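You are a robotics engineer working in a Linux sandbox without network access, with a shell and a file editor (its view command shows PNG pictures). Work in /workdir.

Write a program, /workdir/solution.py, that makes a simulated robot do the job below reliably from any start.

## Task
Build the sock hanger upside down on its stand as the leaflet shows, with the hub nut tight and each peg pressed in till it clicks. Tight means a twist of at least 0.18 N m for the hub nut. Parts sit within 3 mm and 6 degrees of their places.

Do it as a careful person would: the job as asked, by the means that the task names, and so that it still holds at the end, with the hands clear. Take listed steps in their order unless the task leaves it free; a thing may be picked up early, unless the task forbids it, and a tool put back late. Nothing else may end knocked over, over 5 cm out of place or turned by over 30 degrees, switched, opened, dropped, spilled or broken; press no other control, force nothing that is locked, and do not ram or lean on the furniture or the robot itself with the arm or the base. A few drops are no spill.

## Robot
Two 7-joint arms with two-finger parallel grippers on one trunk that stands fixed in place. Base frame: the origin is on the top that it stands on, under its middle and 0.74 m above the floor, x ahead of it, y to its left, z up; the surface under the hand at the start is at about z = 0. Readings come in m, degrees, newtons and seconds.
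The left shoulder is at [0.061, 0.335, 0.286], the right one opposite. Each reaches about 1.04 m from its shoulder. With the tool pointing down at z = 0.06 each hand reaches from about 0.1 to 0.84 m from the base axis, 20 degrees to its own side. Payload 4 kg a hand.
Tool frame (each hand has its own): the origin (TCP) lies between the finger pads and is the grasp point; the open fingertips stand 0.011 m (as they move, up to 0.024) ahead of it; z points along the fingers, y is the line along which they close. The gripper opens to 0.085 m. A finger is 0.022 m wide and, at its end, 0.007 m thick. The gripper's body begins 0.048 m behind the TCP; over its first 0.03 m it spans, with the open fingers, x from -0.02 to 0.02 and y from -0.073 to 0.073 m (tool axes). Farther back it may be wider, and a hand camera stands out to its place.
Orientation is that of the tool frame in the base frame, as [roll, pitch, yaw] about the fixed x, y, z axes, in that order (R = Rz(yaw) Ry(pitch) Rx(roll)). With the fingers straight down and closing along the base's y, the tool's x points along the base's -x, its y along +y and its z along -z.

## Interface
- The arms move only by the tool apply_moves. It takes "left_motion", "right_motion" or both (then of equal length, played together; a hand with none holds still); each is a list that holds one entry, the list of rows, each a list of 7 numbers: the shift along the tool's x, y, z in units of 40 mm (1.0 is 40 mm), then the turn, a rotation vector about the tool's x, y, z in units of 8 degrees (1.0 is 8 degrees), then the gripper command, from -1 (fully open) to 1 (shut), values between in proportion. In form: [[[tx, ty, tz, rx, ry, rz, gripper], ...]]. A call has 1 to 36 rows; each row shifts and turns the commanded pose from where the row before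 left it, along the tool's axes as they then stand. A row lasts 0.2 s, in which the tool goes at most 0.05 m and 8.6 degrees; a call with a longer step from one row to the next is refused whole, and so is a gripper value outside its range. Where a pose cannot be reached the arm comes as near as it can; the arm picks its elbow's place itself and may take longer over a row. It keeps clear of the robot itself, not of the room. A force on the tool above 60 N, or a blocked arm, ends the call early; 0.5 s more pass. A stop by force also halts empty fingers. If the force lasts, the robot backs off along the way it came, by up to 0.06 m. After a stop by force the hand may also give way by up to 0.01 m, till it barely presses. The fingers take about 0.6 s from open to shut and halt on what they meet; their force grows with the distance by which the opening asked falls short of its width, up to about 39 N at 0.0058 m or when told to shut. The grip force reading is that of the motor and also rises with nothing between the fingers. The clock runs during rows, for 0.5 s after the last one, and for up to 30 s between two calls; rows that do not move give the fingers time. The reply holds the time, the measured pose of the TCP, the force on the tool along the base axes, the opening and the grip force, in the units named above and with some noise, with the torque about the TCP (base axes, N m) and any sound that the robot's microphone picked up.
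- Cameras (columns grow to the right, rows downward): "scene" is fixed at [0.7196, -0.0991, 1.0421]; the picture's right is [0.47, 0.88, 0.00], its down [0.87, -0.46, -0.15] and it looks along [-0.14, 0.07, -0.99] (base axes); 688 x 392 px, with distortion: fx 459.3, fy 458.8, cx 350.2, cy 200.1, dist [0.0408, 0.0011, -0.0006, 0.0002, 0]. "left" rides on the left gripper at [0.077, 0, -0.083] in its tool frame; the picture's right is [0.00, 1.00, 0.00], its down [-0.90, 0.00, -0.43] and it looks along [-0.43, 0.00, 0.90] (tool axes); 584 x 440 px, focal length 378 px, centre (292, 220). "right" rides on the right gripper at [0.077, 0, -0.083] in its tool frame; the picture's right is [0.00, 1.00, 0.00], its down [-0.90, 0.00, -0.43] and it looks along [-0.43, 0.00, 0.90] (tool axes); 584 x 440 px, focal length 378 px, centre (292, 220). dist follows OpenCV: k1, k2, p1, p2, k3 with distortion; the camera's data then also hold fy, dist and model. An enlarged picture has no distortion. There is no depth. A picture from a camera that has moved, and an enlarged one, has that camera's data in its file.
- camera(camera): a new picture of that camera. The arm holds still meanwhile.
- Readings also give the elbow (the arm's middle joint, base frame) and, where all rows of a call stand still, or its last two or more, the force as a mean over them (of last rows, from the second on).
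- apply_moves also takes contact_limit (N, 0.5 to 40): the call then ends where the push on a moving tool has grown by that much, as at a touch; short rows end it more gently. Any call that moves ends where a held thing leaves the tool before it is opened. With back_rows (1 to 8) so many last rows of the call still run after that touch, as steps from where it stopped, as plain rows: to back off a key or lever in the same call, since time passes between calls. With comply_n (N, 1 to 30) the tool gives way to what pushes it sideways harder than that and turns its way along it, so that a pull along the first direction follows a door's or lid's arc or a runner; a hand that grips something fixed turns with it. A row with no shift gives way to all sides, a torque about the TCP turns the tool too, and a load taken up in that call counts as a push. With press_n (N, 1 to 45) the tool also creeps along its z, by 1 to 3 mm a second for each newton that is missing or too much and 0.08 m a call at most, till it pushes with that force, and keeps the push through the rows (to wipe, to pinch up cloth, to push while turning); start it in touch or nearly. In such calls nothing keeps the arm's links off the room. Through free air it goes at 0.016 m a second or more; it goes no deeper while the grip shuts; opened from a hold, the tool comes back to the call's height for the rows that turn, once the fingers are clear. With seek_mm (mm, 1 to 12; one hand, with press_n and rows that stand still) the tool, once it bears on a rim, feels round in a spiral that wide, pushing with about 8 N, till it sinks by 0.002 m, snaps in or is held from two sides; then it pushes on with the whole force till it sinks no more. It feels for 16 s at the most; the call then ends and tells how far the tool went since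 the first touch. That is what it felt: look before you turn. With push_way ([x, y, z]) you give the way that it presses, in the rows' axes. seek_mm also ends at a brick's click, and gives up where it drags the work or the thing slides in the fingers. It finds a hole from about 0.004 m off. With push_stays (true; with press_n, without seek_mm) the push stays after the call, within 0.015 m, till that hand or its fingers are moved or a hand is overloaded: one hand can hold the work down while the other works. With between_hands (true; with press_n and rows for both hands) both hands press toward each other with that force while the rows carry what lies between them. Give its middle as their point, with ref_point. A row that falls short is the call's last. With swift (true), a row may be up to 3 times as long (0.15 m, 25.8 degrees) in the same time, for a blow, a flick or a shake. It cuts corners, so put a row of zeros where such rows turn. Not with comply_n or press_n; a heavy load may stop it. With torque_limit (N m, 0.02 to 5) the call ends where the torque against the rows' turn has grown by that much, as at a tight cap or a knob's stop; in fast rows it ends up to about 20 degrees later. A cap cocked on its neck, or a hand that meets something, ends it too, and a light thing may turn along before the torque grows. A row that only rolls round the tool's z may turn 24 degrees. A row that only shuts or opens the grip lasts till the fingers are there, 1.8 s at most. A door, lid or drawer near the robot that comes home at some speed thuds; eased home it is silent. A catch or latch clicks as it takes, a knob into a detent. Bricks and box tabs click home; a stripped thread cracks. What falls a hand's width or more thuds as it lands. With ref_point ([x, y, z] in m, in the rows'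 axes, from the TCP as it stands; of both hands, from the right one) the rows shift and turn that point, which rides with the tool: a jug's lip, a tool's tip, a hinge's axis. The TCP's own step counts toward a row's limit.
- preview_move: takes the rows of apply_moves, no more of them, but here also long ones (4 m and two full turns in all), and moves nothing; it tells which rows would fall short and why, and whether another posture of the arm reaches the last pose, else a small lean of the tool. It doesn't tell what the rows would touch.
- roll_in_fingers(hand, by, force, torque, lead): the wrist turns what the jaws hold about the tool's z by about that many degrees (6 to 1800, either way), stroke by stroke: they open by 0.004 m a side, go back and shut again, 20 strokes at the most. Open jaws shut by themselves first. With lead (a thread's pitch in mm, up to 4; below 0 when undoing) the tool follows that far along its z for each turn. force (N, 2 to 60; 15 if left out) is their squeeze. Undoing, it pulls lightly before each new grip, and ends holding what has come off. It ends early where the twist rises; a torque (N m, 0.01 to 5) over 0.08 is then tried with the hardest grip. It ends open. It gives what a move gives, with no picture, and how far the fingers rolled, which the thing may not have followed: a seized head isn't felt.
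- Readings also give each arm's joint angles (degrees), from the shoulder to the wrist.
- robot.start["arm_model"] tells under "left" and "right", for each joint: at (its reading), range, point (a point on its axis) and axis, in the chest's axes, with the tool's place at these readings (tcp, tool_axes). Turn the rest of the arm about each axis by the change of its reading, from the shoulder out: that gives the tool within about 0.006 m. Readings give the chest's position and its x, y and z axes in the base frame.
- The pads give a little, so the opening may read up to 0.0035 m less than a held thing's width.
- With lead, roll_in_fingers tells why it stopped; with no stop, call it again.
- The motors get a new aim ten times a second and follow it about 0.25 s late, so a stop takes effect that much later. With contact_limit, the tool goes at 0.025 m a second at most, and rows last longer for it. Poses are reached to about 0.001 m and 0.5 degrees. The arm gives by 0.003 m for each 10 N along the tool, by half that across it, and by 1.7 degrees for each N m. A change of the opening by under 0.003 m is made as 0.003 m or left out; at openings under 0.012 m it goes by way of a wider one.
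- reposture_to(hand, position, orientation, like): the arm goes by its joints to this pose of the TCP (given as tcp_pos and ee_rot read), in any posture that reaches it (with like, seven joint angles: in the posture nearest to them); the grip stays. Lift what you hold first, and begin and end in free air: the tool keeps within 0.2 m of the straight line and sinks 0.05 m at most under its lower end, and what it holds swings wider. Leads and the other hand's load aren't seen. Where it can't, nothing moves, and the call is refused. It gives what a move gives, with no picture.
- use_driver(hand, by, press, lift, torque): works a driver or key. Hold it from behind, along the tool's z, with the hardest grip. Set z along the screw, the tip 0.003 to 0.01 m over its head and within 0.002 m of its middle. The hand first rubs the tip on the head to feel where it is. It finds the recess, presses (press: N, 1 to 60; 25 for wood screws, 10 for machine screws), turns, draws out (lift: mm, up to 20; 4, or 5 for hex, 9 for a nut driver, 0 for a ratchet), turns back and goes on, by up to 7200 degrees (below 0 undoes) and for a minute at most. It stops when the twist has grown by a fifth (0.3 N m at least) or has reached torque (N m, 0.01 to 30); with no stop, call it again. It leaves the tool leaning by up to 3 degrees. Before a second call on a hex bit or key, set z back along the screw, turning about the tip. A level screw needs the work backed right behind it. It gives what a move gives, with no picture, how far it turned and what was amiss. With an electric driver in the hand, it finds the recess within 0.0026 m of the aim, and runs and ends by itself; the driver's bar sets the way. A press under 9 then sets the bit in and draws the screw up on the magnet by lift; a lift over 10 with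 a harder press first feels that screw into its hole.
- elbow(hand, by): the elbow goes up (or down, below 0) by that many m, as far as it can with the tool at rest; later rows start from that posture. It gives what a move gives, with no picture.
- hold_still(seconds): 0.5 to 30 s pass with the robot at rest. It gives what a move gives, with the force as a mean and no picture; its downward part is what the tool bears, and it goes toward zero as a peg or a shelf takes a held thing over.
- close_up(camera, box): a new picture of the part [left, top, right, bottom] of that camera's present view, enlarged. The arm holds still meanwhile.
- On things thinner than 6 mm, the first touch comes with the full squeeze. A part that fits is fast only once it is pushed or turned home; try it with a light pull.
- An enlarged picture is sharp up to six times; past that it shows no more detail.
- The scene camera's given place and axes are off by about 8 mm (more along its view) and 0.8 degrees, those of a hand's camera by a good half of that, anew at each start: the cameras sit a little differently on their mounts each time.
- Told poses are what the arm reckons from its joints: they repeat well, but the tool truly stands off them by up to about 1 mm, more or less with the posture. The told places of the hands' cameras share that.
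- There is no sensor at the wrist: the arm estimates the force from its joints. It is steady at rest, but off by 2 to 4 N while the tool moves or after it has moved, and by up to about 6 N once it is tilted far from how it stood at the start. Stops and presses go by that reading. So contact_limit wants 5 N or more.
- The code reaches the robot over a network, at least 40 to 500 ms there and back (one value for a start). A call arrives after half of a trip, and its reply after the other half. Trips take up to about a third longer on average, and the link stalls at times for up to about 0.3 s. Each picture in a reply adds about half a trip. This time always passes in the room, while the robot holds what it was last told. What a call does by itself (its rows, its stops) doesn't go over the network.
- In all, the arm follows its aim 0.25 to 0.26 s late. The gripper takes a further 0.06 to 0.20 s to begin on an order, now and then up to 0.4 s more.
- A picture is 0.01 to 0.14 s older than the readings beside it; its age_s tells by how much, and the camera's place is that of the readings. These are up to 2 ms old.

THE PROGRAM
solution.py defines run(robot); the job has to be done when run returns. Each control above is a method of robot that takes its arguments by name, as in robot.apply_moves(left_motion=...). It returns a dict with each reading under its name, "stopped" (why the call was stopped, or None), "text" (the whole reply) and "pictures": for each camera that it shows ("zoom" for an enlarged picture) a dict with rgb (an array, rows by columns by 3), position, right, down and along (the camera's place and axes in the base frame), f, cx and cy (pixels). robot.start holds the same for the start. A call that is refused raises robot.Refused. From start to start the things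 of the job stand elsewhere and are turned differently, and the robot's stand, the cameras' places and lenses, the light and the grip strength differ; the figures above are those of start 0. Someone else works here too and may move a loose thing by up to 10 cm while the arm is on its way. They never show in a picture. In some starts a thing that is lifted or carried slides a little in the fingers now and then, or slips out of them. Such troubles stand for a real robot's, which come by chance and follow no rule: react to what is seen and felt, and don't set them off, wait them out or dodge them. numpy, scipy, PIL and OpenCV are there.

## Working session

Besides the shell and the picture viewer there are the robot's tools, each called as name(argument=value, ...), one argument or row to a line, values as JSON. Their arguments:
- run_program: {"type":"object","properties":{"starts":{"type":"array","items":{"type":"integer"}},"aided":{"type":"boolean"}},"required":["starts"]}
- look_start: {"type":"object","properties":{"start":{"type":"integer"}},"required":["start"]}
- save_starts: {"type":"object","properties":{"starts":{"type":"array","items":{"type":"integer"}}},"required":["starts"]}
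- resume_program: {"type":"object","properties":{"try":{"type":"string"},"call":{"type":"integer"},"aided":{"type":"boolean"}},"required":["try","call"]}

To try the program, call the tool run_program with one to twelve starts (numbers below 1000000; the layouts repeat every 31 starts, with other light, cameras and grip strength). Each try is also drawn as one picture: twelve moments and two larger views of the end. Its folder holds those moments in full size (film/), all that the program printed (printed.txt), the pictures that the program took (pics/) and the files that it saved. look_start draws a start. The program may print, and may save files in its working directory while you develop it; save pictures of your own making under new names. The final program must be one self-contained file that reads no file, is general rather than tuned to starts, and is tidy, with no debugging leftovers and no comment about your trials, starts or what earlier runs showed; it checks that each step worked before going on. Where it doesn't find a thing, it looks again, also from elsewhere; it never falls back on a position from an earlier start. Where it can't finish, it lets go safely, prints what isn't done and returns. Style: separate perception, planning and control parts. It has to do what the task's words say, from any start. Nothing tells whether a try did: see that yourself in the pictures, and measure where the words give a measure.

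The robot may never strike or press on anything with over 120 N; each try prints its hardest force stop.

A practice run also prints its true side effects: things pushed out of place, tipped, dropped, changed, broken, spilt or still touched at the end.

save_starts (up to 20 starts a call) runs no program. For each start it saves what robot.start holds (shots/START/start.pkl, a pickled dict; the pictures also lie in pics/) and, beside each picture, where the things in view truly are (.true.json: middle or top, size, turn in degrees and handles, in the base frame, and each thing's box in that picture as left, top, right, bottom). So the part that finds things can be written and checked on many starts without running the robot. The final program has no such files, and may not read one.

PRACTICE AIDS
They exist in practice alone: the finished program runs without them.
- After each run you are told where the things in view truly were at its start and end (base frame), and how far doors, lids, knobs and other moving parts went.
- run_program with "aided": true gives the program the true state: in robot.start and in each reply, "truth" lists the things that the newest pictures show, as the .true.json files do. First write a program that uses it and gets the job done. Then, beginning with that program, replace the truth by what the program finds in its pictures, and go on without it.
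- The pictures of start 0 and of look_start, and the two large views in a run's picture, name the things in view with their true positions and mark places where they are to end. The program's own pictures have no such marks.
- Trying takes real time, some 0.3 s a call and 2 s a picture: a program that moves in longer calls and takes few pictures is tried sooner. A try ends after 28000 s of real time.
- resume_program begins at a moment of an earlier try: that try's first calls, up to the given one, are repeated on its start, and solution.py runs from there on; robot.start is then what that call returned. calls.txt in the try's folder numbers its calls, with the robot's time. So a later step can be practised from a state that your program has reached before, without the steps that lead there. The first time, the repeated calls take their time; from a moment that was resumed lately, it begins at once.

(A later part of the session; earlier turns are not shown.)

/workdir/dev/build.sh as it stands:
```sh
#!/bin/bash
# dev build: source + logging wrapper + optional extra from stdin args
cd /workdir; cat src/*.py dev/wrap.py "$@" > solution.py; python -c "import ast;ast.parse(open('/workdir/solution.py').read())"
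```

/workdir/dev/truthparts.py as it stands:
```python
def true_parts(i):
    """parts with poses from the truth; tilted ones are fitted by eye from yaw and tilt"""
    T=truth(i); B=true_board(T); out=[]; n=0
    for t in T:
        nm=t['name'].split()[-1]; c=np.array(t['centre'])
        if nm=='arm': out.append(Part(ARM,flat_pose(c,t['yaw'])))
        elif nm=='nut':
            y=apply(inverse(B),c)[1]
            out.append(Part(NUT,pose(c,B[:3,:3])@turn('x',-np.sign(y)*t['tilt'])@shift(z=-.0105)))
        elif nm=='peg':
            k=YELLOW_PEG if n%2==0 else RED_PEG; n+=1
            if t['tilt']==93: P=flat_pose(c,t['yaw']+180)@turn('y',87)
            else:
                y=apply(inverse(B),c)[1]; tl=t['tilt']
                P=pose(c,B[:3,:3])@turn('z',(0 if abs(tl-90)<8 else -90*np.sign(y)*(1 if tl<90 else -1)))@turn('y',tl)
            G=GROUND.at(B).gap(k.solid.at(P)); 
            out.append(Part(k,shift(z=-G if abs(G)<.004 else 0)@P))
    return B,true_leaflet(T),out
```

```bash
cd /workdir; sed -n 1,479p src/d_planning.py
```

```text
# =============================================================================
# Planning
# =============================================================================

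STANDOFF = 28 * MM
RELEASE, RECEIVE = 14 * MM, 18 * MM
HIGH = 0.36


@dataclass
class Bench:
    """What is known of the table: where things stand, what lies loose and what is fitted."""

    board: np.ndarray
    leaflet: np.ndarray
    hub: np.ndarray
    loose: list = field(default_factory=list)
    fitted: dict = field(default_factory=dict)

    def ground(self):
        return GROUND.at(self.board)

    def screens(self):
        """What stands up from the table and may hide a part."""
        return [STAND.at(self.board), EASEL.at(self.leaflet)]

    def close_screens(self):
        """What may hide some of a part's edges, true to shape."""
        return [WALLS_ONLY.at(self.board), HUB.solid.at(self.hub)] + self.fitted_solids()

    def fixed(self):
        return Solid.union([self.ground(), TRUNK] + self.screens() + self.fitted_solids())

    def supports(self):
        """What a loose part may rest on, true to shape."""
        return Solid.union([self.ground(), BOARD.solid.at(self.board), HUB_BED.at(self.hub), EASEL.at(self.leaflet)]
                           + self.fitted_solids())

    def obstacles(self, but=None):
        return Solid.union([self.fixed()] + [part.solid() for part in self.loose if part is not but])

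    def seat(self, kind, index):
        if kind in PEG_HOLES:
            return peg_seat(self.fitted[ARM, index].pose, kind)
        return seat_on(self.hub, kind, index)

    def hanger_yaw(self):
        """How far the hub is turned from its stand, counterclockwise."""
        return wrap(yaw_of(self.hub[:3, 0]) - yaw_of((self.board @ HUB_ON_BOARD)[:3, 0]), 90)

    def hub_slack(self):
        """How far the hub can still turn the way that the nut is tightened."""
        return self.hanger_yaw() + HUB_PLAY

    def lacking(self, kind):
        return kind.count - sum(part.kind is kind for part in self.fitted.values())

    def fitted_solids(self, but=()):
        return [part.solid() for part in self.fitted.values() if part.kind not in but and part not in but]

    def take_as_fitted(self, part):
        """Enters an arm that lies flat on a pin, or the nut that sits on the stud. Returns whether it does."""
        if part.kind is NUT:
            seat = self.seat(NUT, 0)
            if spacing_on_plan(part.pose, seat) < 6 * MM and angle_between(part.pose[:3, 2], UP) < 8:
                self.fitted[NUT, 0] = part
                return True
        elif part.kind is ARM and angle_between(part.pose[:3, 2], UP) < 3:
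            pin = shift(x=PIN_HOLE * MM)
            for index in range(ARM.count):
                seat = self.seat(ARM, index)
                if distance(part.pose @ pin, seat @ pin) < 4.5 * MM and angle(part.pose, seat) < 15:
                    place = flat_pose([*part.pose[:2, 3], seat[2, 3]], yaw_of(part.pose[:3, 0]))
                    self.fitted[ARM, index] = Part(ARM, place)
                    return True
        return False

    def suspect(self, kind, place):
        """Notes that a part may have come to lie below a place, on the hanger or on the board."""
        level = ON_HANGER if spacing_on_plan(place, self.hub) < 0.14 else ON_BOARD
        self.loose.append(Part(kind, flat_pose([*place[:2, 3], level], yaw_of(place[:3, 0])) @ kind.lies[0], 0.72))

    def move_board(self, change):
        self.board = change @ self.board
        for part in self.loose:
            part.pose = change @ part.pose

    def move_hanger(self, change):
        self.hub = change @ self.hub
        for part in self.fitted.values():
            part.pose = change @ part.pose

    def move_arms(self, places):
        """Takes the fastened arms, by their numbers, to the given places; the rest of the hanger follows."""
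        changes = [inverse(self.hub) @ place @ inverse(self.fitted[ARM, index].pose) @ self.hub
                   for index, place in places.items()]
        self.move_hanger(self.hub @ twist(np.mean([untwist(change) for change in changes], axis=0)) @ inverse(self.hub))
        for index, place in places.items():
            change = place @ inverse(self.fitted[ARM, index].pose)
            for kind in (ARM, *PEG_HOLES):
                if (kind, index) in self.fitted:
                    self.fitted[kind, index].pose = change @ self.fitted[kind, index].pose

    def note(self, view, found):
        """Takes the parts found in a view in place of those that it should have shown."""
        screens = self.screens() + self.fitted_solids()

        def in_full_view(part):
            points = apply(part.level_frame(), np.outer((-0.4, 0, 0.4), (part.kind.footprint[0], 0, 0)))
            return view.shows(points, screens).all() and angle_between(view.eye - points[1], UP) < 45

        kept = [part for part in self.loose if not in_full_view(part)]
        new = [part for part in found if in_full_view(part) or not any(
            old.kind is part.kind and spacing_on_plan(old.pose, part.pose) < 40 * MM for old in kept)]
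        self.loose = [part for part in kept + new if self.lacking(part.kind)]


class Doubts:
    """The chance that each arm lies on its back: its two faces look alike, but pegs click into only one."""

    def __init__(self):
        self.loose, self.in_hand, self.on_pins = [], 0.0, [0.0] * ARM.count

    def first_seen(self, arm, board):
        """An arm that lies well clear of the board has most likely toppled off its edge and rolled over."""
        self.loose.append((25 * MM, arm.pose, 0.8 * ramp(beyond_board(arm.pose[:3, 3], board), 10 * MM, 26 * MM)))

    def picked_up(self, arm):
        near = [k for k, (radius, place, _) in enumerate(self.loose) if spacing_on_plan(place, arm.pose) < radius]
        chance = self.loose.pop(min(near, key=lambda k: self.loose[k][0]))[2] if near else 0.1
        self.in_hand = 0.4 if arm.is_on_edge() else chance

    def let_go(self, arm):
        """The farther an arm falls, the less is known of where it lands and how."""
        chance = self.in_hand if arm.pose[2, 2] > -0.5 else 1 - self.in_hand
        fall = ramp(arm.pose[2, 3] - ON_BOARD, 20 * MM, 100 * MM)
        self.loose.append((25 * MM + 0.1 * fall, arm.pose, chance + 0.6 * fall * (0.5 - chance)))


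class Reach:
    """Where one arm can bring its tool with the elbow up, and how its last joint then stands."""

    def __init__(self, start, side):
        model, chest = start["arm_model"][side], pose(start["chest position"], np.transpose(start["chest axes"]))
        self.zeros, self.points = np.array(model["at"]), apply(chest, model["point"])
        self.axes = unit(model["axis"]) @ chest[:3, :3].T
        self.tool_zero = chest @ pose(model["tcp"], np.transpose(model["tool_axes"]))
        self.shoulder = self.points[1]
        links = np.diff([*self.points[[1, 3, 5]], self.tool_zero[:3, 3]], axis=0)
        self.upper, self.fore, self.hand = np.linalg.norm(links, axis=1)
        wrist_axis, roll_axis = self.axes[5:] @ self.tool_zero[:3, :3]
        self.roll_sense = np.sign(roll_axis[2])
        self.roll_zero = self.zeros[6] + self.roll_sense * yaw_of(wrist_axis)

    def tool_at(self, joints):
        """The tool's pose at the given joint angles."""
        moved = SAME
        for point, axis, by in zip(self.points, self.axes, joints - self.zeros):
            moved = moved @ twist([*point, *axis * by]) @ pose(-point)
        return moved @ self.tool_zero

    def joints_at(self, tool):
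        """Places of the elbow and the wrist."""
        wrist = tool[:3, 3] - self.hand * tool[:3, 2]
        span, way = np.linalg.norm(wrist - self.shoulder), unit(wrist - self.shoulder)
        along = (span ** 2 + self.upper ** 2 - self.fore ** 2) / (2 * span)
        rise = np.sqrt(max(self.upper ** 2 - along ** 2, 0.0))
        return self.shoulder + along * way + rise * unit(UP - way * way[2]), wrist

    def strain(self, tool):
        """0 for an easy pose, up to 1 at the limit of the arm or where the wrist would flip over."""
        elbow, wrist = self.joints_at(tool)
        span = np.linalg.norm(wrist - self.shoulder) / (self.upper + self.fore)
        bend = angle_between(wrist - elbow, tool[:3, 2])
        wring = angle_between(np.cross(elbow - self.shoulder, wrist - elbow), np.cross(wrist - elbow, tool[:3, 2]))
        return float(ramp(np.array([span, span, bend, bend, wring]),
                          np.array([0.86, 0.48, 95, 35, 95]), np.array([0.98, 0.37, 115, 12, 125])).max())

    def roll(self, tool):
        elbow, wrist = self.joints_at(tool)
        return wrap(self.roll_zero - self.roll_sense * yaw_of(np.cross(wrist - elbow, tool[:3, 2]) @ tool[:3, :3]))

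    def effort(self, tool, roll_now):
        """A cost for going to a pose: its strain, the way to roll and a last joint near its limit."""
        strain, roll = self.strain(tool), self.roll(tool)
        return np.inf if strain >= 1 else 2 * strain + abs(roll - roll_now) / 180 + 1.5 * ramp(abs(roll), 140, 175)

    def extra_roll(self, start, goal, roll_now):
        """A whole turn, if the last joint cannot take the short way round from start to goal; else 0."""
        rolls = [self.roll(tool) for tool in [start] + glide(start, goal)]
        roll = roll_now + wrap(np.diff(rolls)).sum()
        return -360 * self.roll_sense * round((roll - rolls[-1]) / 360) * (abs(roll) > 168)


def glide(start, goal, extra_roll=0.0, step=48 * MM, most_turn=8.4):
    """Poses, one for each row, on the straight way from start to goal."""
    swing = unit(np.cross(start[:3, 2], goal[:3, 2])) * angle_between(start[:3, 2], goal[:3, 2])
    roll = yaw_of(goal[:3, 0] @ (twist([0, 0, 0, *swing]) @ start)[:3, :3]) + extra_roll
    count = int(np.ceil(max(distance(start, goal) / step, np.hypot(np.linalg.norm(swing), roll) / most_turn, 1)))
    return [pose(start[:3, 3] + share * (goal - start)[:3, 3],
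                 (twist([0, 0, 0, *swing * share]) @ start @ turn("z", roll * share))[:3, :3])
            for share in np.arange(1, count + 1) / count]


def at_height(tool, height):
    return shift(z=max(height - tool[2, 3], 0.0)) @ tool


def plan_route(start, goal, body, obstacles, reach, roll_now):
    """Poses from start to goal that keep the body (given in the tool's frame) off the obstacles.

    The way is straight if it can be; else it backs out, crosses at some height and comes in again.
    """
    def clearance(tool):
        return obstacles.near(tool[:3, 3], 0.4).gap(body.at(tool))

    at_start, at_goal = clearance(start), clearance(goal)

    def shortfall(tool):
        wanted = min(18 * MM, at_start + 0.15 * distance(tool, start), at_goal + 0.15 * distance(tool, goal))
        return max(wanted - 1.5 * MM - clearance(tool), 5 * MM * (reach.strain(tool) >= 1), 0.0)

    options, extra_roll = [], reach.extra_roll(start, goal, roll_now)
    for out, back, height in itertools.product((0, 0.05, 0.11), (0, 0.05, 0.11), (-1, 0, 0.16, 0.2, 0.25, 0.31, HIGH)):
        first, last = start @ shift(z=-out), goal @ shift(z=-back)
        height = height if height < 0 else max(height, first[2, 3], last[2, 3])
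        corners = [start, first, at_height(first, height), at_height(last, height), last, goal]
        options.append([leg for leg in zip(corners, corners[1:], (0, 0, extra_roll, 0, 0))
                        if leg[2] or not np.allclose(leg[0], leg[1], atol=1e-5)])
    best, least = [], np.inf
    for legs in sorted(options, key=lambda legs: sum(distance(a, b) + 0.03 for a, b, _ in legs)):
        worst = 0.0
        for tool in (tool for leg in legs for tool in glide(*leg, step=24 * MM)):
            worst = max(worst, shortfall(tool))
            if worst >= least:
                break
        if worst < least:
            best, least = legs, worst
        if least == 0:
            break
    return [tool for leg in best for tool in glide(*leg) + [leg[1]]] or [goal]


def plan_look(spot, yaws, reach, roll_now, bench, rise=0.12):
    """A tool pose from which the hand camera sees a spot, or None. The first yaws are preferred."""
    obstacles = bench.obstacles()
    screens = Solid.union(bench.screens() + bench.fitted_solids())
    around = spot + np.array([(0, 0, 0)] + [0.025 * heading(yaw) for yaw in range(0, 360, 60)])
    toward_shoulder = unit((reach.shoulder - spot) * [1, 1, 0])
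    options = []
    for (rank, yaw), higher, lean in itertools.product(enumerate(yaws), (0, 0.04, 0.08, 0.13), (0, 20)):
        way = unit(-UP - np.tan(np.radians(lean)) * toward_shoulder)
        tool = frame(spot - way * (rise + higher), way, heading(yaw))
        hidden = screens.hides(around, (tool @ CAMERA_ON_TOOL)[:3, 3]).mean()
        options.append((reach.effort(tool, roll_now) + 0.7 * (rank // 2) + 15 * higher + lean / 15 + 4 * hidden, tool))
    return next((tool for cost, tool in sorted(options, key=lambda option: option[0])
                 if cost < np.inf and obstacles.gap(gripper(FULL_OPENING).at(tool)) > 15 * MM), None)


# ----- Grasps -----

@dataclass
class Grasp:
    tool: np.ndarray
    opening: float
    load: Load
    difficulty: float


def grip_sites(part):
    """Where the jaws may be laid on a part: a frame (z into it, y across it), the width, a cost."""
    place = part.pose
    if part.kind is NUT:
        site, width = (tool_down((0, 0, 9 * MM), 0), NUT.width) if place[2, 2] > 0 else (shift(z=2 * MM), 58 * MM)
        return [(place @ site @ turn("z", yaw), width, 0.0) for yaw in range(0, 180, 30)]
    length, usual_top, other_top = (0, 2, 1) if part.kind is ARM else (2, 0, 1)
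    top = usual_top if abs(place[2, usual_top]) > abs(place[2, other_top]) else other_top
    middle = frame(place[:3, 3], -np.sign(place[2, top]) * place[:3, top], place[:3, length])
    if part.kind is ARM:
        width = ARM.width if top == usual_top else 12 * MM
        return [(middle @ shift(x=x * MM, z=-1 * MM), width, abs(x) / 30)
                for x in (0, 12, -12, 26, -26, 40, -40, 54, -54)]
    width = part.kind.width if top == usual_top else PEG_WEDGE
    across = [(middle @ shift(x=x * MM), width, abs(x - 7) / 15) for x in (7, 3, 10, -4, -12, -20, -28)]
    lengthwise = [(middle @ turn("z", 90) @ shift(x=x * MM), 2 * PEG_HALF_LENGTH, 5 + abs(x) / 6)
                  for x in (0, 4, -4, 7, -7)]
    by_the_collar = (middle @ shift(x=27 * MM), 16.5 * MM, 3.0)
    return across + lengthwise + [by_the_collar]


def is_ready(load):
    """Whether a part is held so that it can be fitted."""
    most_shift, most_tilt = load.kind.leeway
    offsets = [load.in_hand @ grip for grip in load.kind.grips]
    return any(np.hypot(*offset[:2, 3]) <= most_shift and abs(offset[2, 3]) <= most_shift + 3 * MM
               and angle_between(offset[:3, 2], UP) <= most_tilt and abs(offset[1, 2]) < 0.12 and offset[0, 0] > 0.8
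               for offset in offsets)


def taking_poses(load):
    """Poses, in the holding tool's frame, from which the other hand can take the load ready to be fitted."""
    holder = Solid.union([gripper(load.width), gripper(load.width + RELEASE)])
    taker = Solid.union([gripper(load.kind.width), gripper(load.kind.width + RECEIVE)])
    options = []
    for tool in (load.in_hand @ grip for grip in load.kind.grips):
        if (angle_between(tool[:3, 2], UP) > 50 and all(angle(tool, option) > 1 for option in options)
                and holder.gap(taker.at(tool)) > 0.5 * MM):
            options.append(tool)
    return options


def detour_cost(load):
    """What a hold costs in further handling."""
    if is_ready(load):
        return 0.0
    if taking_poses(load):
        return 0.0 if load.kind in PEG_HOLES else 6.0
    return 9.0


def shallowness(width, depth, lean):
    """A cost for fingertips that pass a part's middle by only depth (mm). A peg's sloping faces need a deep hold."""
    if width == PEG_WEDGE:
        return 0.3 * (4.5 - depth + width / MM / 2 * np.sin(np.radians(abs(lean)))) ** 2
    return (4.5 - depth) ** 2 / 12


def grasp_stances(part, reach, roll_now, failed):
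    """Ways to set the fingertips on a part as (cost, tool, part in the tool's frame, width, lean), the best first.

    The tool may pitch about its closing line, and lean across a narrow part. A peg then rolls
    into line with the pads; an arm does not.
    """
    stances = []
    for (site, width, cost), flip, pitch, lean in itertools.product(
            grip_sites(part), (0, 180), (0, 14, -14, 28, -28), (0, 10, -10, 19, -19)):
        if lean and width > ARM.width:
            continue
        tilted = turn("y", pitch) @ shift(z=-fingertip(width))
        stance, as_held = (site @ turn("z", flip) @ turn("x", by) @ tilted for by in (lean, lean * (part.kind is ARM)))
        cost += abs(pitch) / 14 + abs(lean) / 6 + angle_between(stance[:3, 2], -UP) / 30
        cost += 3 * sum(distance(stance, tool) < 9 * MM and angle(stance, tool) < 8 for tool in failed)
        stances.append((cost + reach.effort(stance, roll_now), stance, inverse(as_held) @ part.pose, width, lean))
    return sorted(stances, key=lambda option: option[0])


def plan_grasp(part, obstacles, reach, roll_now, most_cost, failed=(), for_fitting=True):
    """The best grasp of a loose part that leaves the fingers some room, or None."""
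    obstacles = obstacles.near(part.pose[:3, 3], 0.25)
    with_part = Solid.union([obstacles, part.solid()])
    best = None
    for cost, stance, in_hand, width, lean in grasp_stances(part, reach, roll_now, failed):
        if cost >= most_cost:
            break
        if obstacles.gap(gripper(width + 4 * MM).at(shift(z=4 * MM) @ stance @ shift(z=-1.5 * MM))) < 1.2 * MM:
            continue
        detour = detour_cost(Load(part.kind, shift(z=-4 * MM) @ in_hand, width)) if for_fitting else 0.0
        for depth, slack in itertools.product((4.5, 2.5, 0.5, -1.5), (14, 9, 6, 4)):
            total = cost + detour + shallowness(width, depth, lean)
            if total + (5 - min(slack / 2, 5)) ** 2 / 2 >= most_cost:
                continue
            tool, opening = stance @ shift(z=depth * MM), width + slack * MM
            jaws = gripper(opening)
            room = min(with_part.gap(jaws.at(shift(z=4 * MM) @ tool)) / MM, 5.0)
            total += (5 - room) ** 2 / 2
            if (room >= 1.2 and total < most_cost and obstacles.gap(gripper(width).at(tool)) > 0.5 * MM
                    and all(with_part.gap(jaws.at(tool @ shift(z=-back * MM))) > 0.5 * MM for back in (0, 15, 35, 60))):
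                load = Load(part.kind, shift(z=-depth * MM) @ in_hand, width)
                best, most_cost = Grasp(tool, opening, load, total - detour), total
    return best


def beyond_board(point, board):
    """How far a point lies outside the board's outline; below 0 inside."""
    return float((np.abs(apply(inverse(board), point))[:2] - SLAB.max(axis=0)[:2]).max())


def clearing_pulls(part, bench):
    """Level shifts that the fixed things allow a part, those that leave it freest first."""
    middle, solid = part.pose[:3, 3], part.solid()
    fixed, obstacles = bench.fixed().near(middle, 0.25), bench.obstacles(but=part).near(middle, 0.25)
    sides = obstacles.some(obstacles.corners[..., 2].max(axis=1) > solid.corners[..., 2].min() + 5 * MM)
    snug = min(fixed.gap(solid.at(shift(z=3 * MM))), 0.0) - 0.5 * MM
    pulls = []
    for yaw, length in itertools.product(range(0, 360, 15), (14, 30, 50, 75, 100)):
        pull = bench.board[:3, :3] @ heading(yaw) * length * MM
        outside = beyond_board(middle + pull, bench.board)
        if (outside < max(22 * MM, beyond_board(middle, bench.board)) and all(
                fixed.gap(solid.at(pose(pull * share + 3 * MM * UP))) > snug for share in (0.15, 0.3, 0.5, 0.75, 1))):
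            freedom = min(sides.gap(solid.at(pose(pull))), 50 * MM) / MM
            pulls.append((length / 8 - freedom + 25 * ramp(outside, -25 * MM, 10 * MM), pull))
    return [pull for _, pull in sorted(pulls, key=lambda option: option[0])]


def finger_rests(part, board, reach, roll_now):
    """Yields tool poses in which the shut fingers rest on top of a part, the easiest first."""
    level, solid, fingers = part.level_frame(), part.solid(), gripper(0).some(slice(2))
    options = []
    for side, lean, roll in itertools.product(range(0, 360, 45), (0, 15, 30, 45), range(0, 360, 45)):
        tool = flat_pose(level[:3, 3] + 30 * MM * UP, yaw_of(board[:3, 0]) + side) @ turn("y", lean)
        tool = tool @ tool_down((0, 0, fingertip(0)), roll)
        cost = reach.effort(tool, roll_now) + lean / 10
        if cost < np.inf and (lean or not side):
            lowest_edge = -np.sign(tool[2, :2].round(3)) * (11 * MM, 7 * MM)
            options += [(cost + 6 * abs(along) + 2 * (1 - share),
                         pose(level[:3, 0] * along * part.kind.footprint[0]) @ tool @ shift(*-share * lowest_edge))
                        for along in (0, 0.17, -0.17, 0.33, -0.33) for share in ((1, 0, -0.6) if lean else (1,))]
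    for _, tool in sorted(options, key=lambda option: option[0]):
        for _ in range(4):
            tool = shift(z=-solid.gap(fingers.at(tool))) @ tool
        if solid.gap(fingers.at(shift(z=-3 * MM) @ tool)) < -2 * MM:
            yield tool


def plan_drag(part, bench, reach, roll_now):
    """Where to set the shut fingers on a hemmed-in part, and the shift that draws it clear; or None."""
    fixed = bench.fixed().near(part.pose[:3, 3], 0.35)

    def is_clear(*tools):
        return all(fixed.gap(gripper(0).at(tool)) > 2.5 * MM for tool in tools)

    tools = list(itertools.islice((tool for tool in finger_rests(part, bench.board, reach, roll_now)
                                   if is_clear(tool, shift(z=5 * MM) @ tool, tool @ shift(z=-STANDOFF))), 40))
    return next(((tool, pull) for pull in clearing_pulls(part, bench)[:24] for tool in tools
                 if is_clear(*(pose(pull * share) @ tool for share in (1, 0.6, 0.3, 0.1)))), None)


def plan_put_aside(load, here, bench, reach, roll_now, next_reaches):
    """A tool pose that lays the load on a free spot of the board, where one of next_reaches gets it; or None."""
    obstacles = Solid.union([bench.obstacles(), HANGER.at(bench.board @ HUB_ON_BOARD)])
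    sides = obstacles.some(obstacles.corners[..., 2].max(axis=1) > bench.board[2, 3] + BOARD_TOP + 4 * MM)
    hold = min((turn("x", over) @ lie @ inverse(load.in_hand) for over in (0, 180) for lie in load.kind.lies),
               key=lambda tool: round(tool[2, 2], 3))
    if angle_between(hold[:3, 2], -UP) > 45:
        # A part that is held end on is set down aslant, so that it comes to lie flat.
        holds = [tool_down((0, 0, 0), 0) @ turn("y", by) @ shift(*-load.in_hand[:3, 3]) for by in (-45, 45)]
        hold = min(holds, key=lambda tool: np.ptp(load.kind.solid.at(tool @ load.in_hand).corners[..., 2])
                   - 0.005 * tool[2, 0])
    solid = load.kind.solid.at(hold @ load.in_hand)
    rise = BOARD_TOP - solid.corners[..., 2].min()
    grid = itertools.product(np.arange(-0.3, 0.31, 0.02), np.arange(-0.12, 0.121, 0.02), [rise])
    spots = apply(bench.board, list(grid))
    options = []
    for spot in spots[sides.ranges(spots).min(axis=0) > 18 * MM]:
        next_strain = min(other.strain(tool_down(spot, 0)) for other in next_reaches)
        spot_cost = (2 * next_strain + 20 * (next_strain > 0.9) + 20 * spacing_on_plan(pose(spot), here)
                     + 4 * ramp(beyond_board(spot, bench.board), -75 * MM, -25 * MM) ** 2)
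        for place in (flat_pose(spot, yaw) for yaw in range(0, 360, 45)):
            effort = reach.effort(place @ hold, roll_now)
            if effort < np.inf:
                crowding = ramp(sides.near(spot, 0.12).gap(solid.at(place)), 50 * MM, 0)
                options.append((spot_cost + effort + 8 * crowding, place @ hold))
    jaws = gripper(min(load.width + RELEASE, FULL_OPENING))
    return next((tool for _, tool in sorted(options, key=lambda option: option[0])
                 if all(sides.gap(jaws.at(tool @ shift(z=-back))) > 6 * MM for back in (0, 0.03, 0.06))), None)


def plan_handover(load, giver, taker, giver_roll, taker_roll, here, bench):
    """The giver's tool pose and the taker's relative to it, low over the board; or None.

    The two tools form a V, each on the side of its own shoulder.
    """
    obstacles = bench.obstacles()
    giving = Solid.union([gripper(load.width + RELEASE), load.kind.solid.at(load.in_hand)])
    taking = gripper(load.kind.width + RECEIVE)
    options = []
    for other in taking_poses(load):
        vee = frame(load.in_hand[:3, 3], unit(UP + other[:3, 2] + [1e-3, 0, 0]), UP - other[:3, 2])
        for along, height, swing in itertools.product(
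                (-0.22, -0.11, 0, 0.11, 0.22), (0.1, 0.15, 0.2, 0.25), (0, 25, -25)):
            place = tool_down(apply(bench.board, (along, 0, height)), yaw_of(taker.shoulder - giver.shoulder) + swing)
            tool = place @ inverse(vee)
            cost = giver.effort(tool, giver_roll) + taker.effort(tool @ other, taker_roll)
            options.append((cost + 8 * height + 4 * spacing_on_plan(place, here) + abs(swing) / 40, tool, other))
    return next(((tool, other) for cost, tool, other in sorted(options, key=lambda option: option[0])
                 if cost < np.inf and all(obstacles.gap(body.at(place @ shift(z=-back))) > 20 * MM for back in (0, 0.07)
                                          for body, place in ((giving, tool), (taking, tool @ other)))), None)
```

```bash
for i in $(seq 1 55); do if pgrep -f fake.py >/dev/null; then sleep 10; else break; fi; done; tail -30 /tmp/fake3.txt; echo ----; tail -40 /tmp/fake5t.txt
```

```text
[0 0s] ==== start 3
[81 167s] Fitted arm 1 of 4.
[97 189s] Fitted arm 2 of 4.
[114 217s] Fitted arm 3 of 4.
[125 234s]    !! call 125 right q7 -189
[125 234s]    !! call 125 right q7 -200
[125 234s]    !! call 125 right q7 -200
[127 237s]    !! call 127 right q7 -200
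[127 237s]    !! call 127 right q7 -200
[129 240s]    !! call 129 right q7 -200
[130 241s]    !! call 130 right q7 -200
[130 241s]    !! call 130 right q7 -200
[131 242s] Fitted arm 4 of 4.
[132 242s]    !! call 132 right q7 -193
[132 242s]    !! call 132 right q7 -185
[150 306s] Fitted hub nut 1 of 1.
[166 401s] The hub nut is tight.
[224 517s] Fitted yellow peg 1 of 4.
[250 576s] Fitted yellow peg 2 of 4.
[276 623s] Fitted yellow peg 3 of 4.
[301 666s] Fitted yellow peg 4 of 4.
[327 714s] Fitted red peg 1 of 4.
[352 757s] Fitted red peg 2 of 4.
[378 804s] Fitted red peg 3 of 4.
[404 848s] Fitted red peg 4 of 4.
[415 868s] The sock hanger is built.
calls 415, t 868, cpu 150
[415 868s] calls 415 t 868 cpu 112 pics 111 seated 13
----
[276 744s] The hub nut is tight.
[300 790s]    ** call 300 moved yellow peg
[323 848s]    ** call 323 dropped yellow peg
[323 849s] Trying again: the yellow peg slipped out of the left hand.
[340 895s]    ** call 340 moved red peg
[345 903s]    ** call 345 slid
[360 926s] Fitted yellow peg 1 of 4.
[372 947s]    ** call 372 slid
[381 962s]    ** call 381 dropped yellow peg
[381 963s] Trying again: the yellow peg slipped out of the left hand.
[384 967s]    ** call 384 moved red peg
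[390 983s]    ** call 390 moved yellow peg
[391 990s] Trying again: the yellow peg had to be drawn clear first.
[417 1042s] Fitted yellow peg 2 of 4.
[429 1059s]    ** call 429 slid
[443 1084s] Fitted yellow peg 3 of 4.
[446 1088s] Trying again: no loose yellow peg lies where one was expected.
[466 1141s]    ** call 466 slid
[472 1151s]    ** call 472 slid
[485 1171s] Fitted yellow peg 4 of 4.
[498 1194s]    ** call 498 slid
[511 1220s] Fitted red peg 1 of 4.
[521 1232s]    ** call 521 dropped red peg
[521 1236s] Trying again: the red peg slipped out of the left hand.
[534 1253s]    ** call 534 slid
[549 1284s] Fitted red peg 2 of 4.
[555 1299s] Trying again: the red peg has moved.
[560 1306s]    ** call 560 moved red peg
[561 1310s] Trying again: the red peg has moved.
[582 1343s]    ** call 582 slid
[587 1353s]    ** call 587 moved red peg
[588 1355s] Fitted red peg 3 of 4.
[615 1400s] Fitted red peg 4 of 4.
[717 1515s] Trying again: a yellow peg does not stand upright.
[819 1628s] Trying again: a yellow peg does not stand upright.
[921 1742s] Trying again: a yellow peg does not stand upright.
[921 1742s] Stopped because a yellow peg does not stand upright.
[922 1746s] Not done: see that all pegs stand upright.
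calls 922, t 1746, cpu 431
[922 1746s] calls 922 t 1746 cpu 359 pics 219 seated 13
```

```bash
cd /workdir; head -30 /tmp/fake5t.txt; grep -n "seated\|def " dev/fake.py | head -80; dev/tr fake5t 615 660 170 | head -70
```

```text
[0 0s] ==== start 5t
[30 54s]    ** call 30 moved yellow peg
[45 104s] Trying again: the yellow peg had to be drawn clear first.
[79 197s]    ** call 79 moved arm
[81 200s]    ** call 81 moved arm
[83 202s]    ** call 83 dropped arm
[83 208s] Trying again: the arm slipped out of the right hand.
[88 215s] Trying again: no loose arm lies where one was expected.
[103 245s]    ** call 103 slid
[105 247s] Fitted arm 1 of 4.
[119 268s]    ** call 119 slid
[121 270s] Trying again: the arm does not lie true on its pin.
[129 303s] Trying again: the arm had to be drawn clear first.
[139 337s] Trying again: the arm needs another grip.
[140 337s]    ** call 140 dropped arm
[140 341s] Trying again: the arm slipped out of the left hand.
[152 384s] Trying again: the arm had to be drawn clear first.
[162 416s] Trying again: the arm needs another grip.
[182 449s] Fitted arm 2 of 4.
[199 475s] Fitted arm 3 of 4.
[209 486s]    !! call 209 right q7 -187
[209 486s]    !! call 209 right q7 -187
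[211 494s]    ** call 211 dropped arm
[211 494s]    !! call 211 right q7 -187
[211 494s]    !! call 211 right q7 -187
[211 495s] Trying again: the arm slipped out of the right hand.
[212 495s]    !! call 212 right q7 -187
[213 496s]    !! call 213 right q7 -186
[213 496s]    !! call 213 right q7 -184
[213 496s]    !! call 213 right q7 -182
6:def render(pic,size,items):
36:    def __init__(s,i,trouble=None):
40:        s.trouble=trouble or (lambda s:None); s.seated={}; s.pics=0; s.c0=time.process_time(); s.cpu=0
43:    def enter(s): d=time.process_time()-s.c0; s.t+=d; s.cpu+=d; s.n+=1; s.trouble(s)
44:    def reply(s,stopped=None,**kw):
50:    def items(s):
54:    def pic(s,cam):
59:    def camera(s,camera):
64:    def close_up(s,camera,box):
69:    def seat_near(s,p):
74:    def limp(s,p): return p.kind in PEG_HOLES and any(q.kind is ARM and q.pose[2,2]<0 and q.solid().gap(p.solid())<.002 for q in s.seated)
75:    def blocked(s,h):
79:            if S is not None: return p.pose[2,3]<S[2,3]+{ARM:0,NUT:.007}.get(p.kind,0 if s.limp(p) else .004)-1e-4 and p not in s.seated
82:    def go(s,h,T):
85:        if h.stud or h.part in s.seated and h.part.kind is NUT:
87:            for p in s.seated:
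90:    def audit(s,side,h):
101:    def settle(s,p):
103:        if p in s.seated: return
105:            if p.kind is ARM: p.pose=S; s.seated[p]=1
111:    def grip(s,h,want):
122:                    if p.kind is ARM: s.seated.pop(p,0)
123:                    if p.kind is not NUT and not any(o.part is p for o in s.h.values() if o is not h) and p not in s.seated:
127:                    if p not in s.seated and not any(o.part is p for o in s.h.values() if o is not h): p.pose=pose(-h.tool[:3,1]*(ys[ins].min()+ys[ins].max())/2)@p.pose
131:    def apply_moves(s,left_motion=None,right_motion=None,contact_limit=None,press_n=None,torque_limit=None,push_way=None,seek_mm=None):
140:                if torque_limit and six[5] and (h.stud and wrap(yaw_of(s.hub[:3,0])-yaw_of(s.B[:3,0])-45,90)<-4.5 or h.part in s.seated and torque_limit>.2): return s.reply('twist')
144:                        if p.solid().gap(gripper(0).at(before))<.001 and p not in s.seated: p.pose=pose((h.tool-before)[:3,3]*[1,1,0])@p.pose
148:            S=s.seat_near(h.part); s.go(h,pose((S-h.part.pose)[:3,3])@h.tool); s.seated[h.part]=1; s.t+=3
151:    def roll_in_fingers(s,hand,by,torque,lead):
156:            for p in s.seated: p.pose=D@p.pose
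158:            if nut.pose[2,3]-S[2,3]>.007: del s.seated[nut]; h.part=nut; h.gap=.028
160:        s.seated[nut]=1; nut.pose=shift(z=max(nut.pose[2,3]-.0025-S[2,3],0))@S
162:    def reposture_to(s,hand,position,orientation,like):
164:    def elbow(s,hand,by): s.enter(); return s.reply()
165:    def hold_still(s,seconds): s.enter(); s.t+=seconds; return s.reply()
166:def trouble(seed):
168:    def f(s):
170:            if h.part and h.part not in s.seated and sum(o.part is h.part for o in s.h.values())==1:
175:            c=[p for p in s.parts if p not in s.seated and not any(h.part is p for h in s.h.values())]
187:        os.makedirs('/workdir/runs/fake'+a,exist_ok=True); run(F,'/workdir/runs/fake'+a); print('calls',F.n,'t %.0f'%F.t,'cpu %.0f'%F.cpu,'pics',F.pics,'seated',len(F.seated))
615 1400.4 # close_up right box=(166, 111, 416, 300)
615 1400.4 fit_pose -> (<554.7 -61.6 82.0 y-46.1 t0>, 1)
615 1400.4 fit_pose -> (<586.9 -95.0 112.5 y-46.0 t0>, 0.8895)
615 1400.4 fit_pose -> (<586.8 -94.9 112.8 y-46.0 t0>, 0.8919)
615 1400.4 fit_pose -> (<587.0 -95.0 122.0 y-45.9 t0>, 0.5318)
615 1400.4 peg_height -> 0.0003771
615 1400.4 press_peg -> True
615 1400.4 PRINT Fitted red peg 4 of 4.
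615 1400.4 check_the_pegs ()
615 1400.4 leaning_pegs (right, 0)
616 1404.1 # R mv12 +3.7s <441.3 56.0 192.1 y44.0 t0> g85.0 q0,30,0,80,0,70,-13 
617 1404.1 # close_up right box=(100, 83, 482, 371)
617 1404.1 fit_pose -> (<455.3 41.7 82.0 y133.9 t0>, 0.9036)
617 1404.1 fit_standing_peg -> yellow<457.7 39.1 112.4 y133.6 t0> s0.97
617 1404.1 fit_standing_peg -> red<422.9 75.0 111.8 y134.2 t1> s0.95
617 1404.1 leaning_pegs -> ()
617 1404.1 leaning_pegs (right, 1)
618 1407.9 # R mv12 +3.8s <439.0 -73.5 192.1 y-46.1 t0> g85.0 q0,30,0,80,0,70,-92 
619 1407.9 # close_up right box=(100, 84, 482, 372)
619 1407.9 fit_pose -> (<453.4 -59.8 82.0 y-136.1 t0>, 0.9749)
619 1407.9 fit_standing_peg -> yellow<456.0 -57.3 112.5 y-136.0 t0> s0.98
619 1407.9 fit_standing_peg -> red<419.8 -91.8 112.0 y-136.1 t0> s0.98
619 1407.9 leaning_pegs -> ()
619 1407.9 leaning_pegs (right, 2)
620 1411.7 # R mv12 +3.8s <568.7 -76.2 192.1 y43.9 t0> g85.0 q0,30,0,80,0,70,6 
621 1411.7 # close_up right box=(100, 84, 482, 372)
621 1411.7 fit_pose -> (<554.7 -61.6 82.0 y-46.1 t0>, 0.8979)
621 1411.7 fit_standing_peg -> yellow<552.2 -59.1 112.2 y-45.9 t5> s0.97
621 1411.7 fit_standing_peg -> red<586.9 -95.2 111.9 y-46.3 t0> s0.95
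621 1411.7 leaning_pegs -> (yellow<552.2 -59.1 112.2 y-45.9 t5> s0.97)
621 1411.7 set_upright (right, yellow<552.2 -59.1 112.2 y-45.9 t5> s0.97, 2)
622 1413.4 # R mv2 +1.7s <552.1 -59.3 190.6 y43.9 t0> g32.5 q0,30,0,80,0,70,4 
623 1414.5 # R mv2 +1.1s <552.1 -59.3 176.6 y43.9 t0> g32.5 q0,30,0,80,0,70,4 
624 1416.0 # R mv2 cl=6 +1.5s <552.1 -59.3 162.6 y43.9 t0> g32.5 q0,30,0,80,0,70,4 
624 1416.0 feel -> -3.797e-05
625 1416.9 # R mv1 +0.9s <552.1 -59.3 162.6 y43.9 t0> g8.9 q0,30,0,80,0,70,4 
625 1416.9 shut_on -> True
626 1417.8 # R mv1 +0.9s <552.1 -59.3 162.6 y43.9 t0> g22.9 q0,30,0,80,0,70,4 
627 1418.9 # R mv2 +1.1s <552.1 -59.3 190.6 y43.9 t0> g22.9 q0,30,0,80,0,70,4 
627 1418.9 set_upright -> True
627 1418.9 leaning_pegs (right, 2)
628 1420.0 # R mv2 +1.1s <568.7 -76.1 192.0 y43.9 t0> g85.0 q0,30,0,80,0,70,6 
629 1420.0 # close_up right box=(99, 84, 482, 372)
629 1420.0 fit_pose -> (<554.7 -61.7 82.0 y-46.1 t0>, 0.8985)
629 1420.0 fit_standing_peg -> yellow<552.4 -59.0 112.7 y-46.1 t5> s0.97
629 1420.0 fit_standing_peg -> red<587.0 -94.9 112.6 y-45.9 t0> s0.96
629 1420.0 leaning_pegs -> (yellow<552.4 -59.0 112.7 y-46.1 t5> s0.97)
629 1420.0 set_upright (right, yellow<552.4 -59.0 112.7 y-46.1 t5> s0.97, 2)
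630 1421.8 # R mv2 +1.8s <552.4 -59.0 190.6 y43.9 t0> g32.7 q0,30,0,80,0,70,4 
631 1422.9 # R mv2 +1.1s <552.3 -59.0 176.6 y43.9 t0> g32.7 q0,30,0,80,0,70,4 
632 1424.3 # R mv2 cl=6 +1.5s <552.3 -59.0 162.6 y43.9 t0> g32.7 q0,30,0,80,0,70,4 
632 1424.3 feel -> -2.989e-05
633 1425.2 # R mv1 +0.9s <552.3 -59.0 162.6 y43.9 t0> g9.0 q0,30,0,80,0,70,4 
633 1425.2 shut_on -> True
634 1426.1 # R mv1 +0.9s <552.3 -59.0 162.6 y43.9 t0> g23.0 q0,30,0,80,0,70,4 
635 1427.2 # R mv2 +1.1s <552.4 -59.0 190.6 y43.9 t0> g23.0 q0,30,0,80,0,70,4 
635 1427.2 set_upright -> True
635 1427.2 leaning_pegs (right, 2)
636 1428.3 # R mv2 +1.1s <568.6 -76.1 192.0 y43.9 t0> g85.0 q0,30,0,80,0,70,6 
637 1428.3 # close_up right box=(100, 84, 482, 372)
637 1428.3 fit_pose -> (<554.7 -61.6 82.0 y-46.1 t0>, 0.8979)
637 1428.3 fit_standing_peg -> yellow<552.3 -59.0 112.4 y-46.0 t5> s0.97
637 1428.3 fit_standing_peg -> red<587.0 -94.8 112.7 y-45.8 t0> s0.95
637 1428.3 leaning_pegs -> (yellow<552.3 -59.0 112.4 y-46.0 t5> s0.97)
637 1428.3 set_upright (right, yellow<552.3 -59.0 112.4 y-46.0 t5> s0.97, 2)
638 1430.1 # R mv2 +1.8s <552.2 -59.2 190.6 y43.9 t0> g32.5 q0,30,0,80,0,70,4 
639 1431.2 # R mv2 +1.1s <552.1 -59.2 176.6 y43.9 t0> g32.5 q0,30,0,80,0,70,4 
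640 1432.7 # R mv2 cl=6 +1.5s <552.1 -59.2 162.6 y43.9 t0> g32.5 q0,30,0,80,0,70,4 
640 1432.7 feel -> -1.703e-06
641 1433.6 # R mv1 +0.9s <552.1 -59.2 162.6 y43.9 t0> g8.9 q0,30,0,80,0,70,4 
```

```bash
cd /workdir; dev/build.sh; rm -rf /tmp/src_027; cp -r src /tmp/src_027
```

```text
(no output)
```

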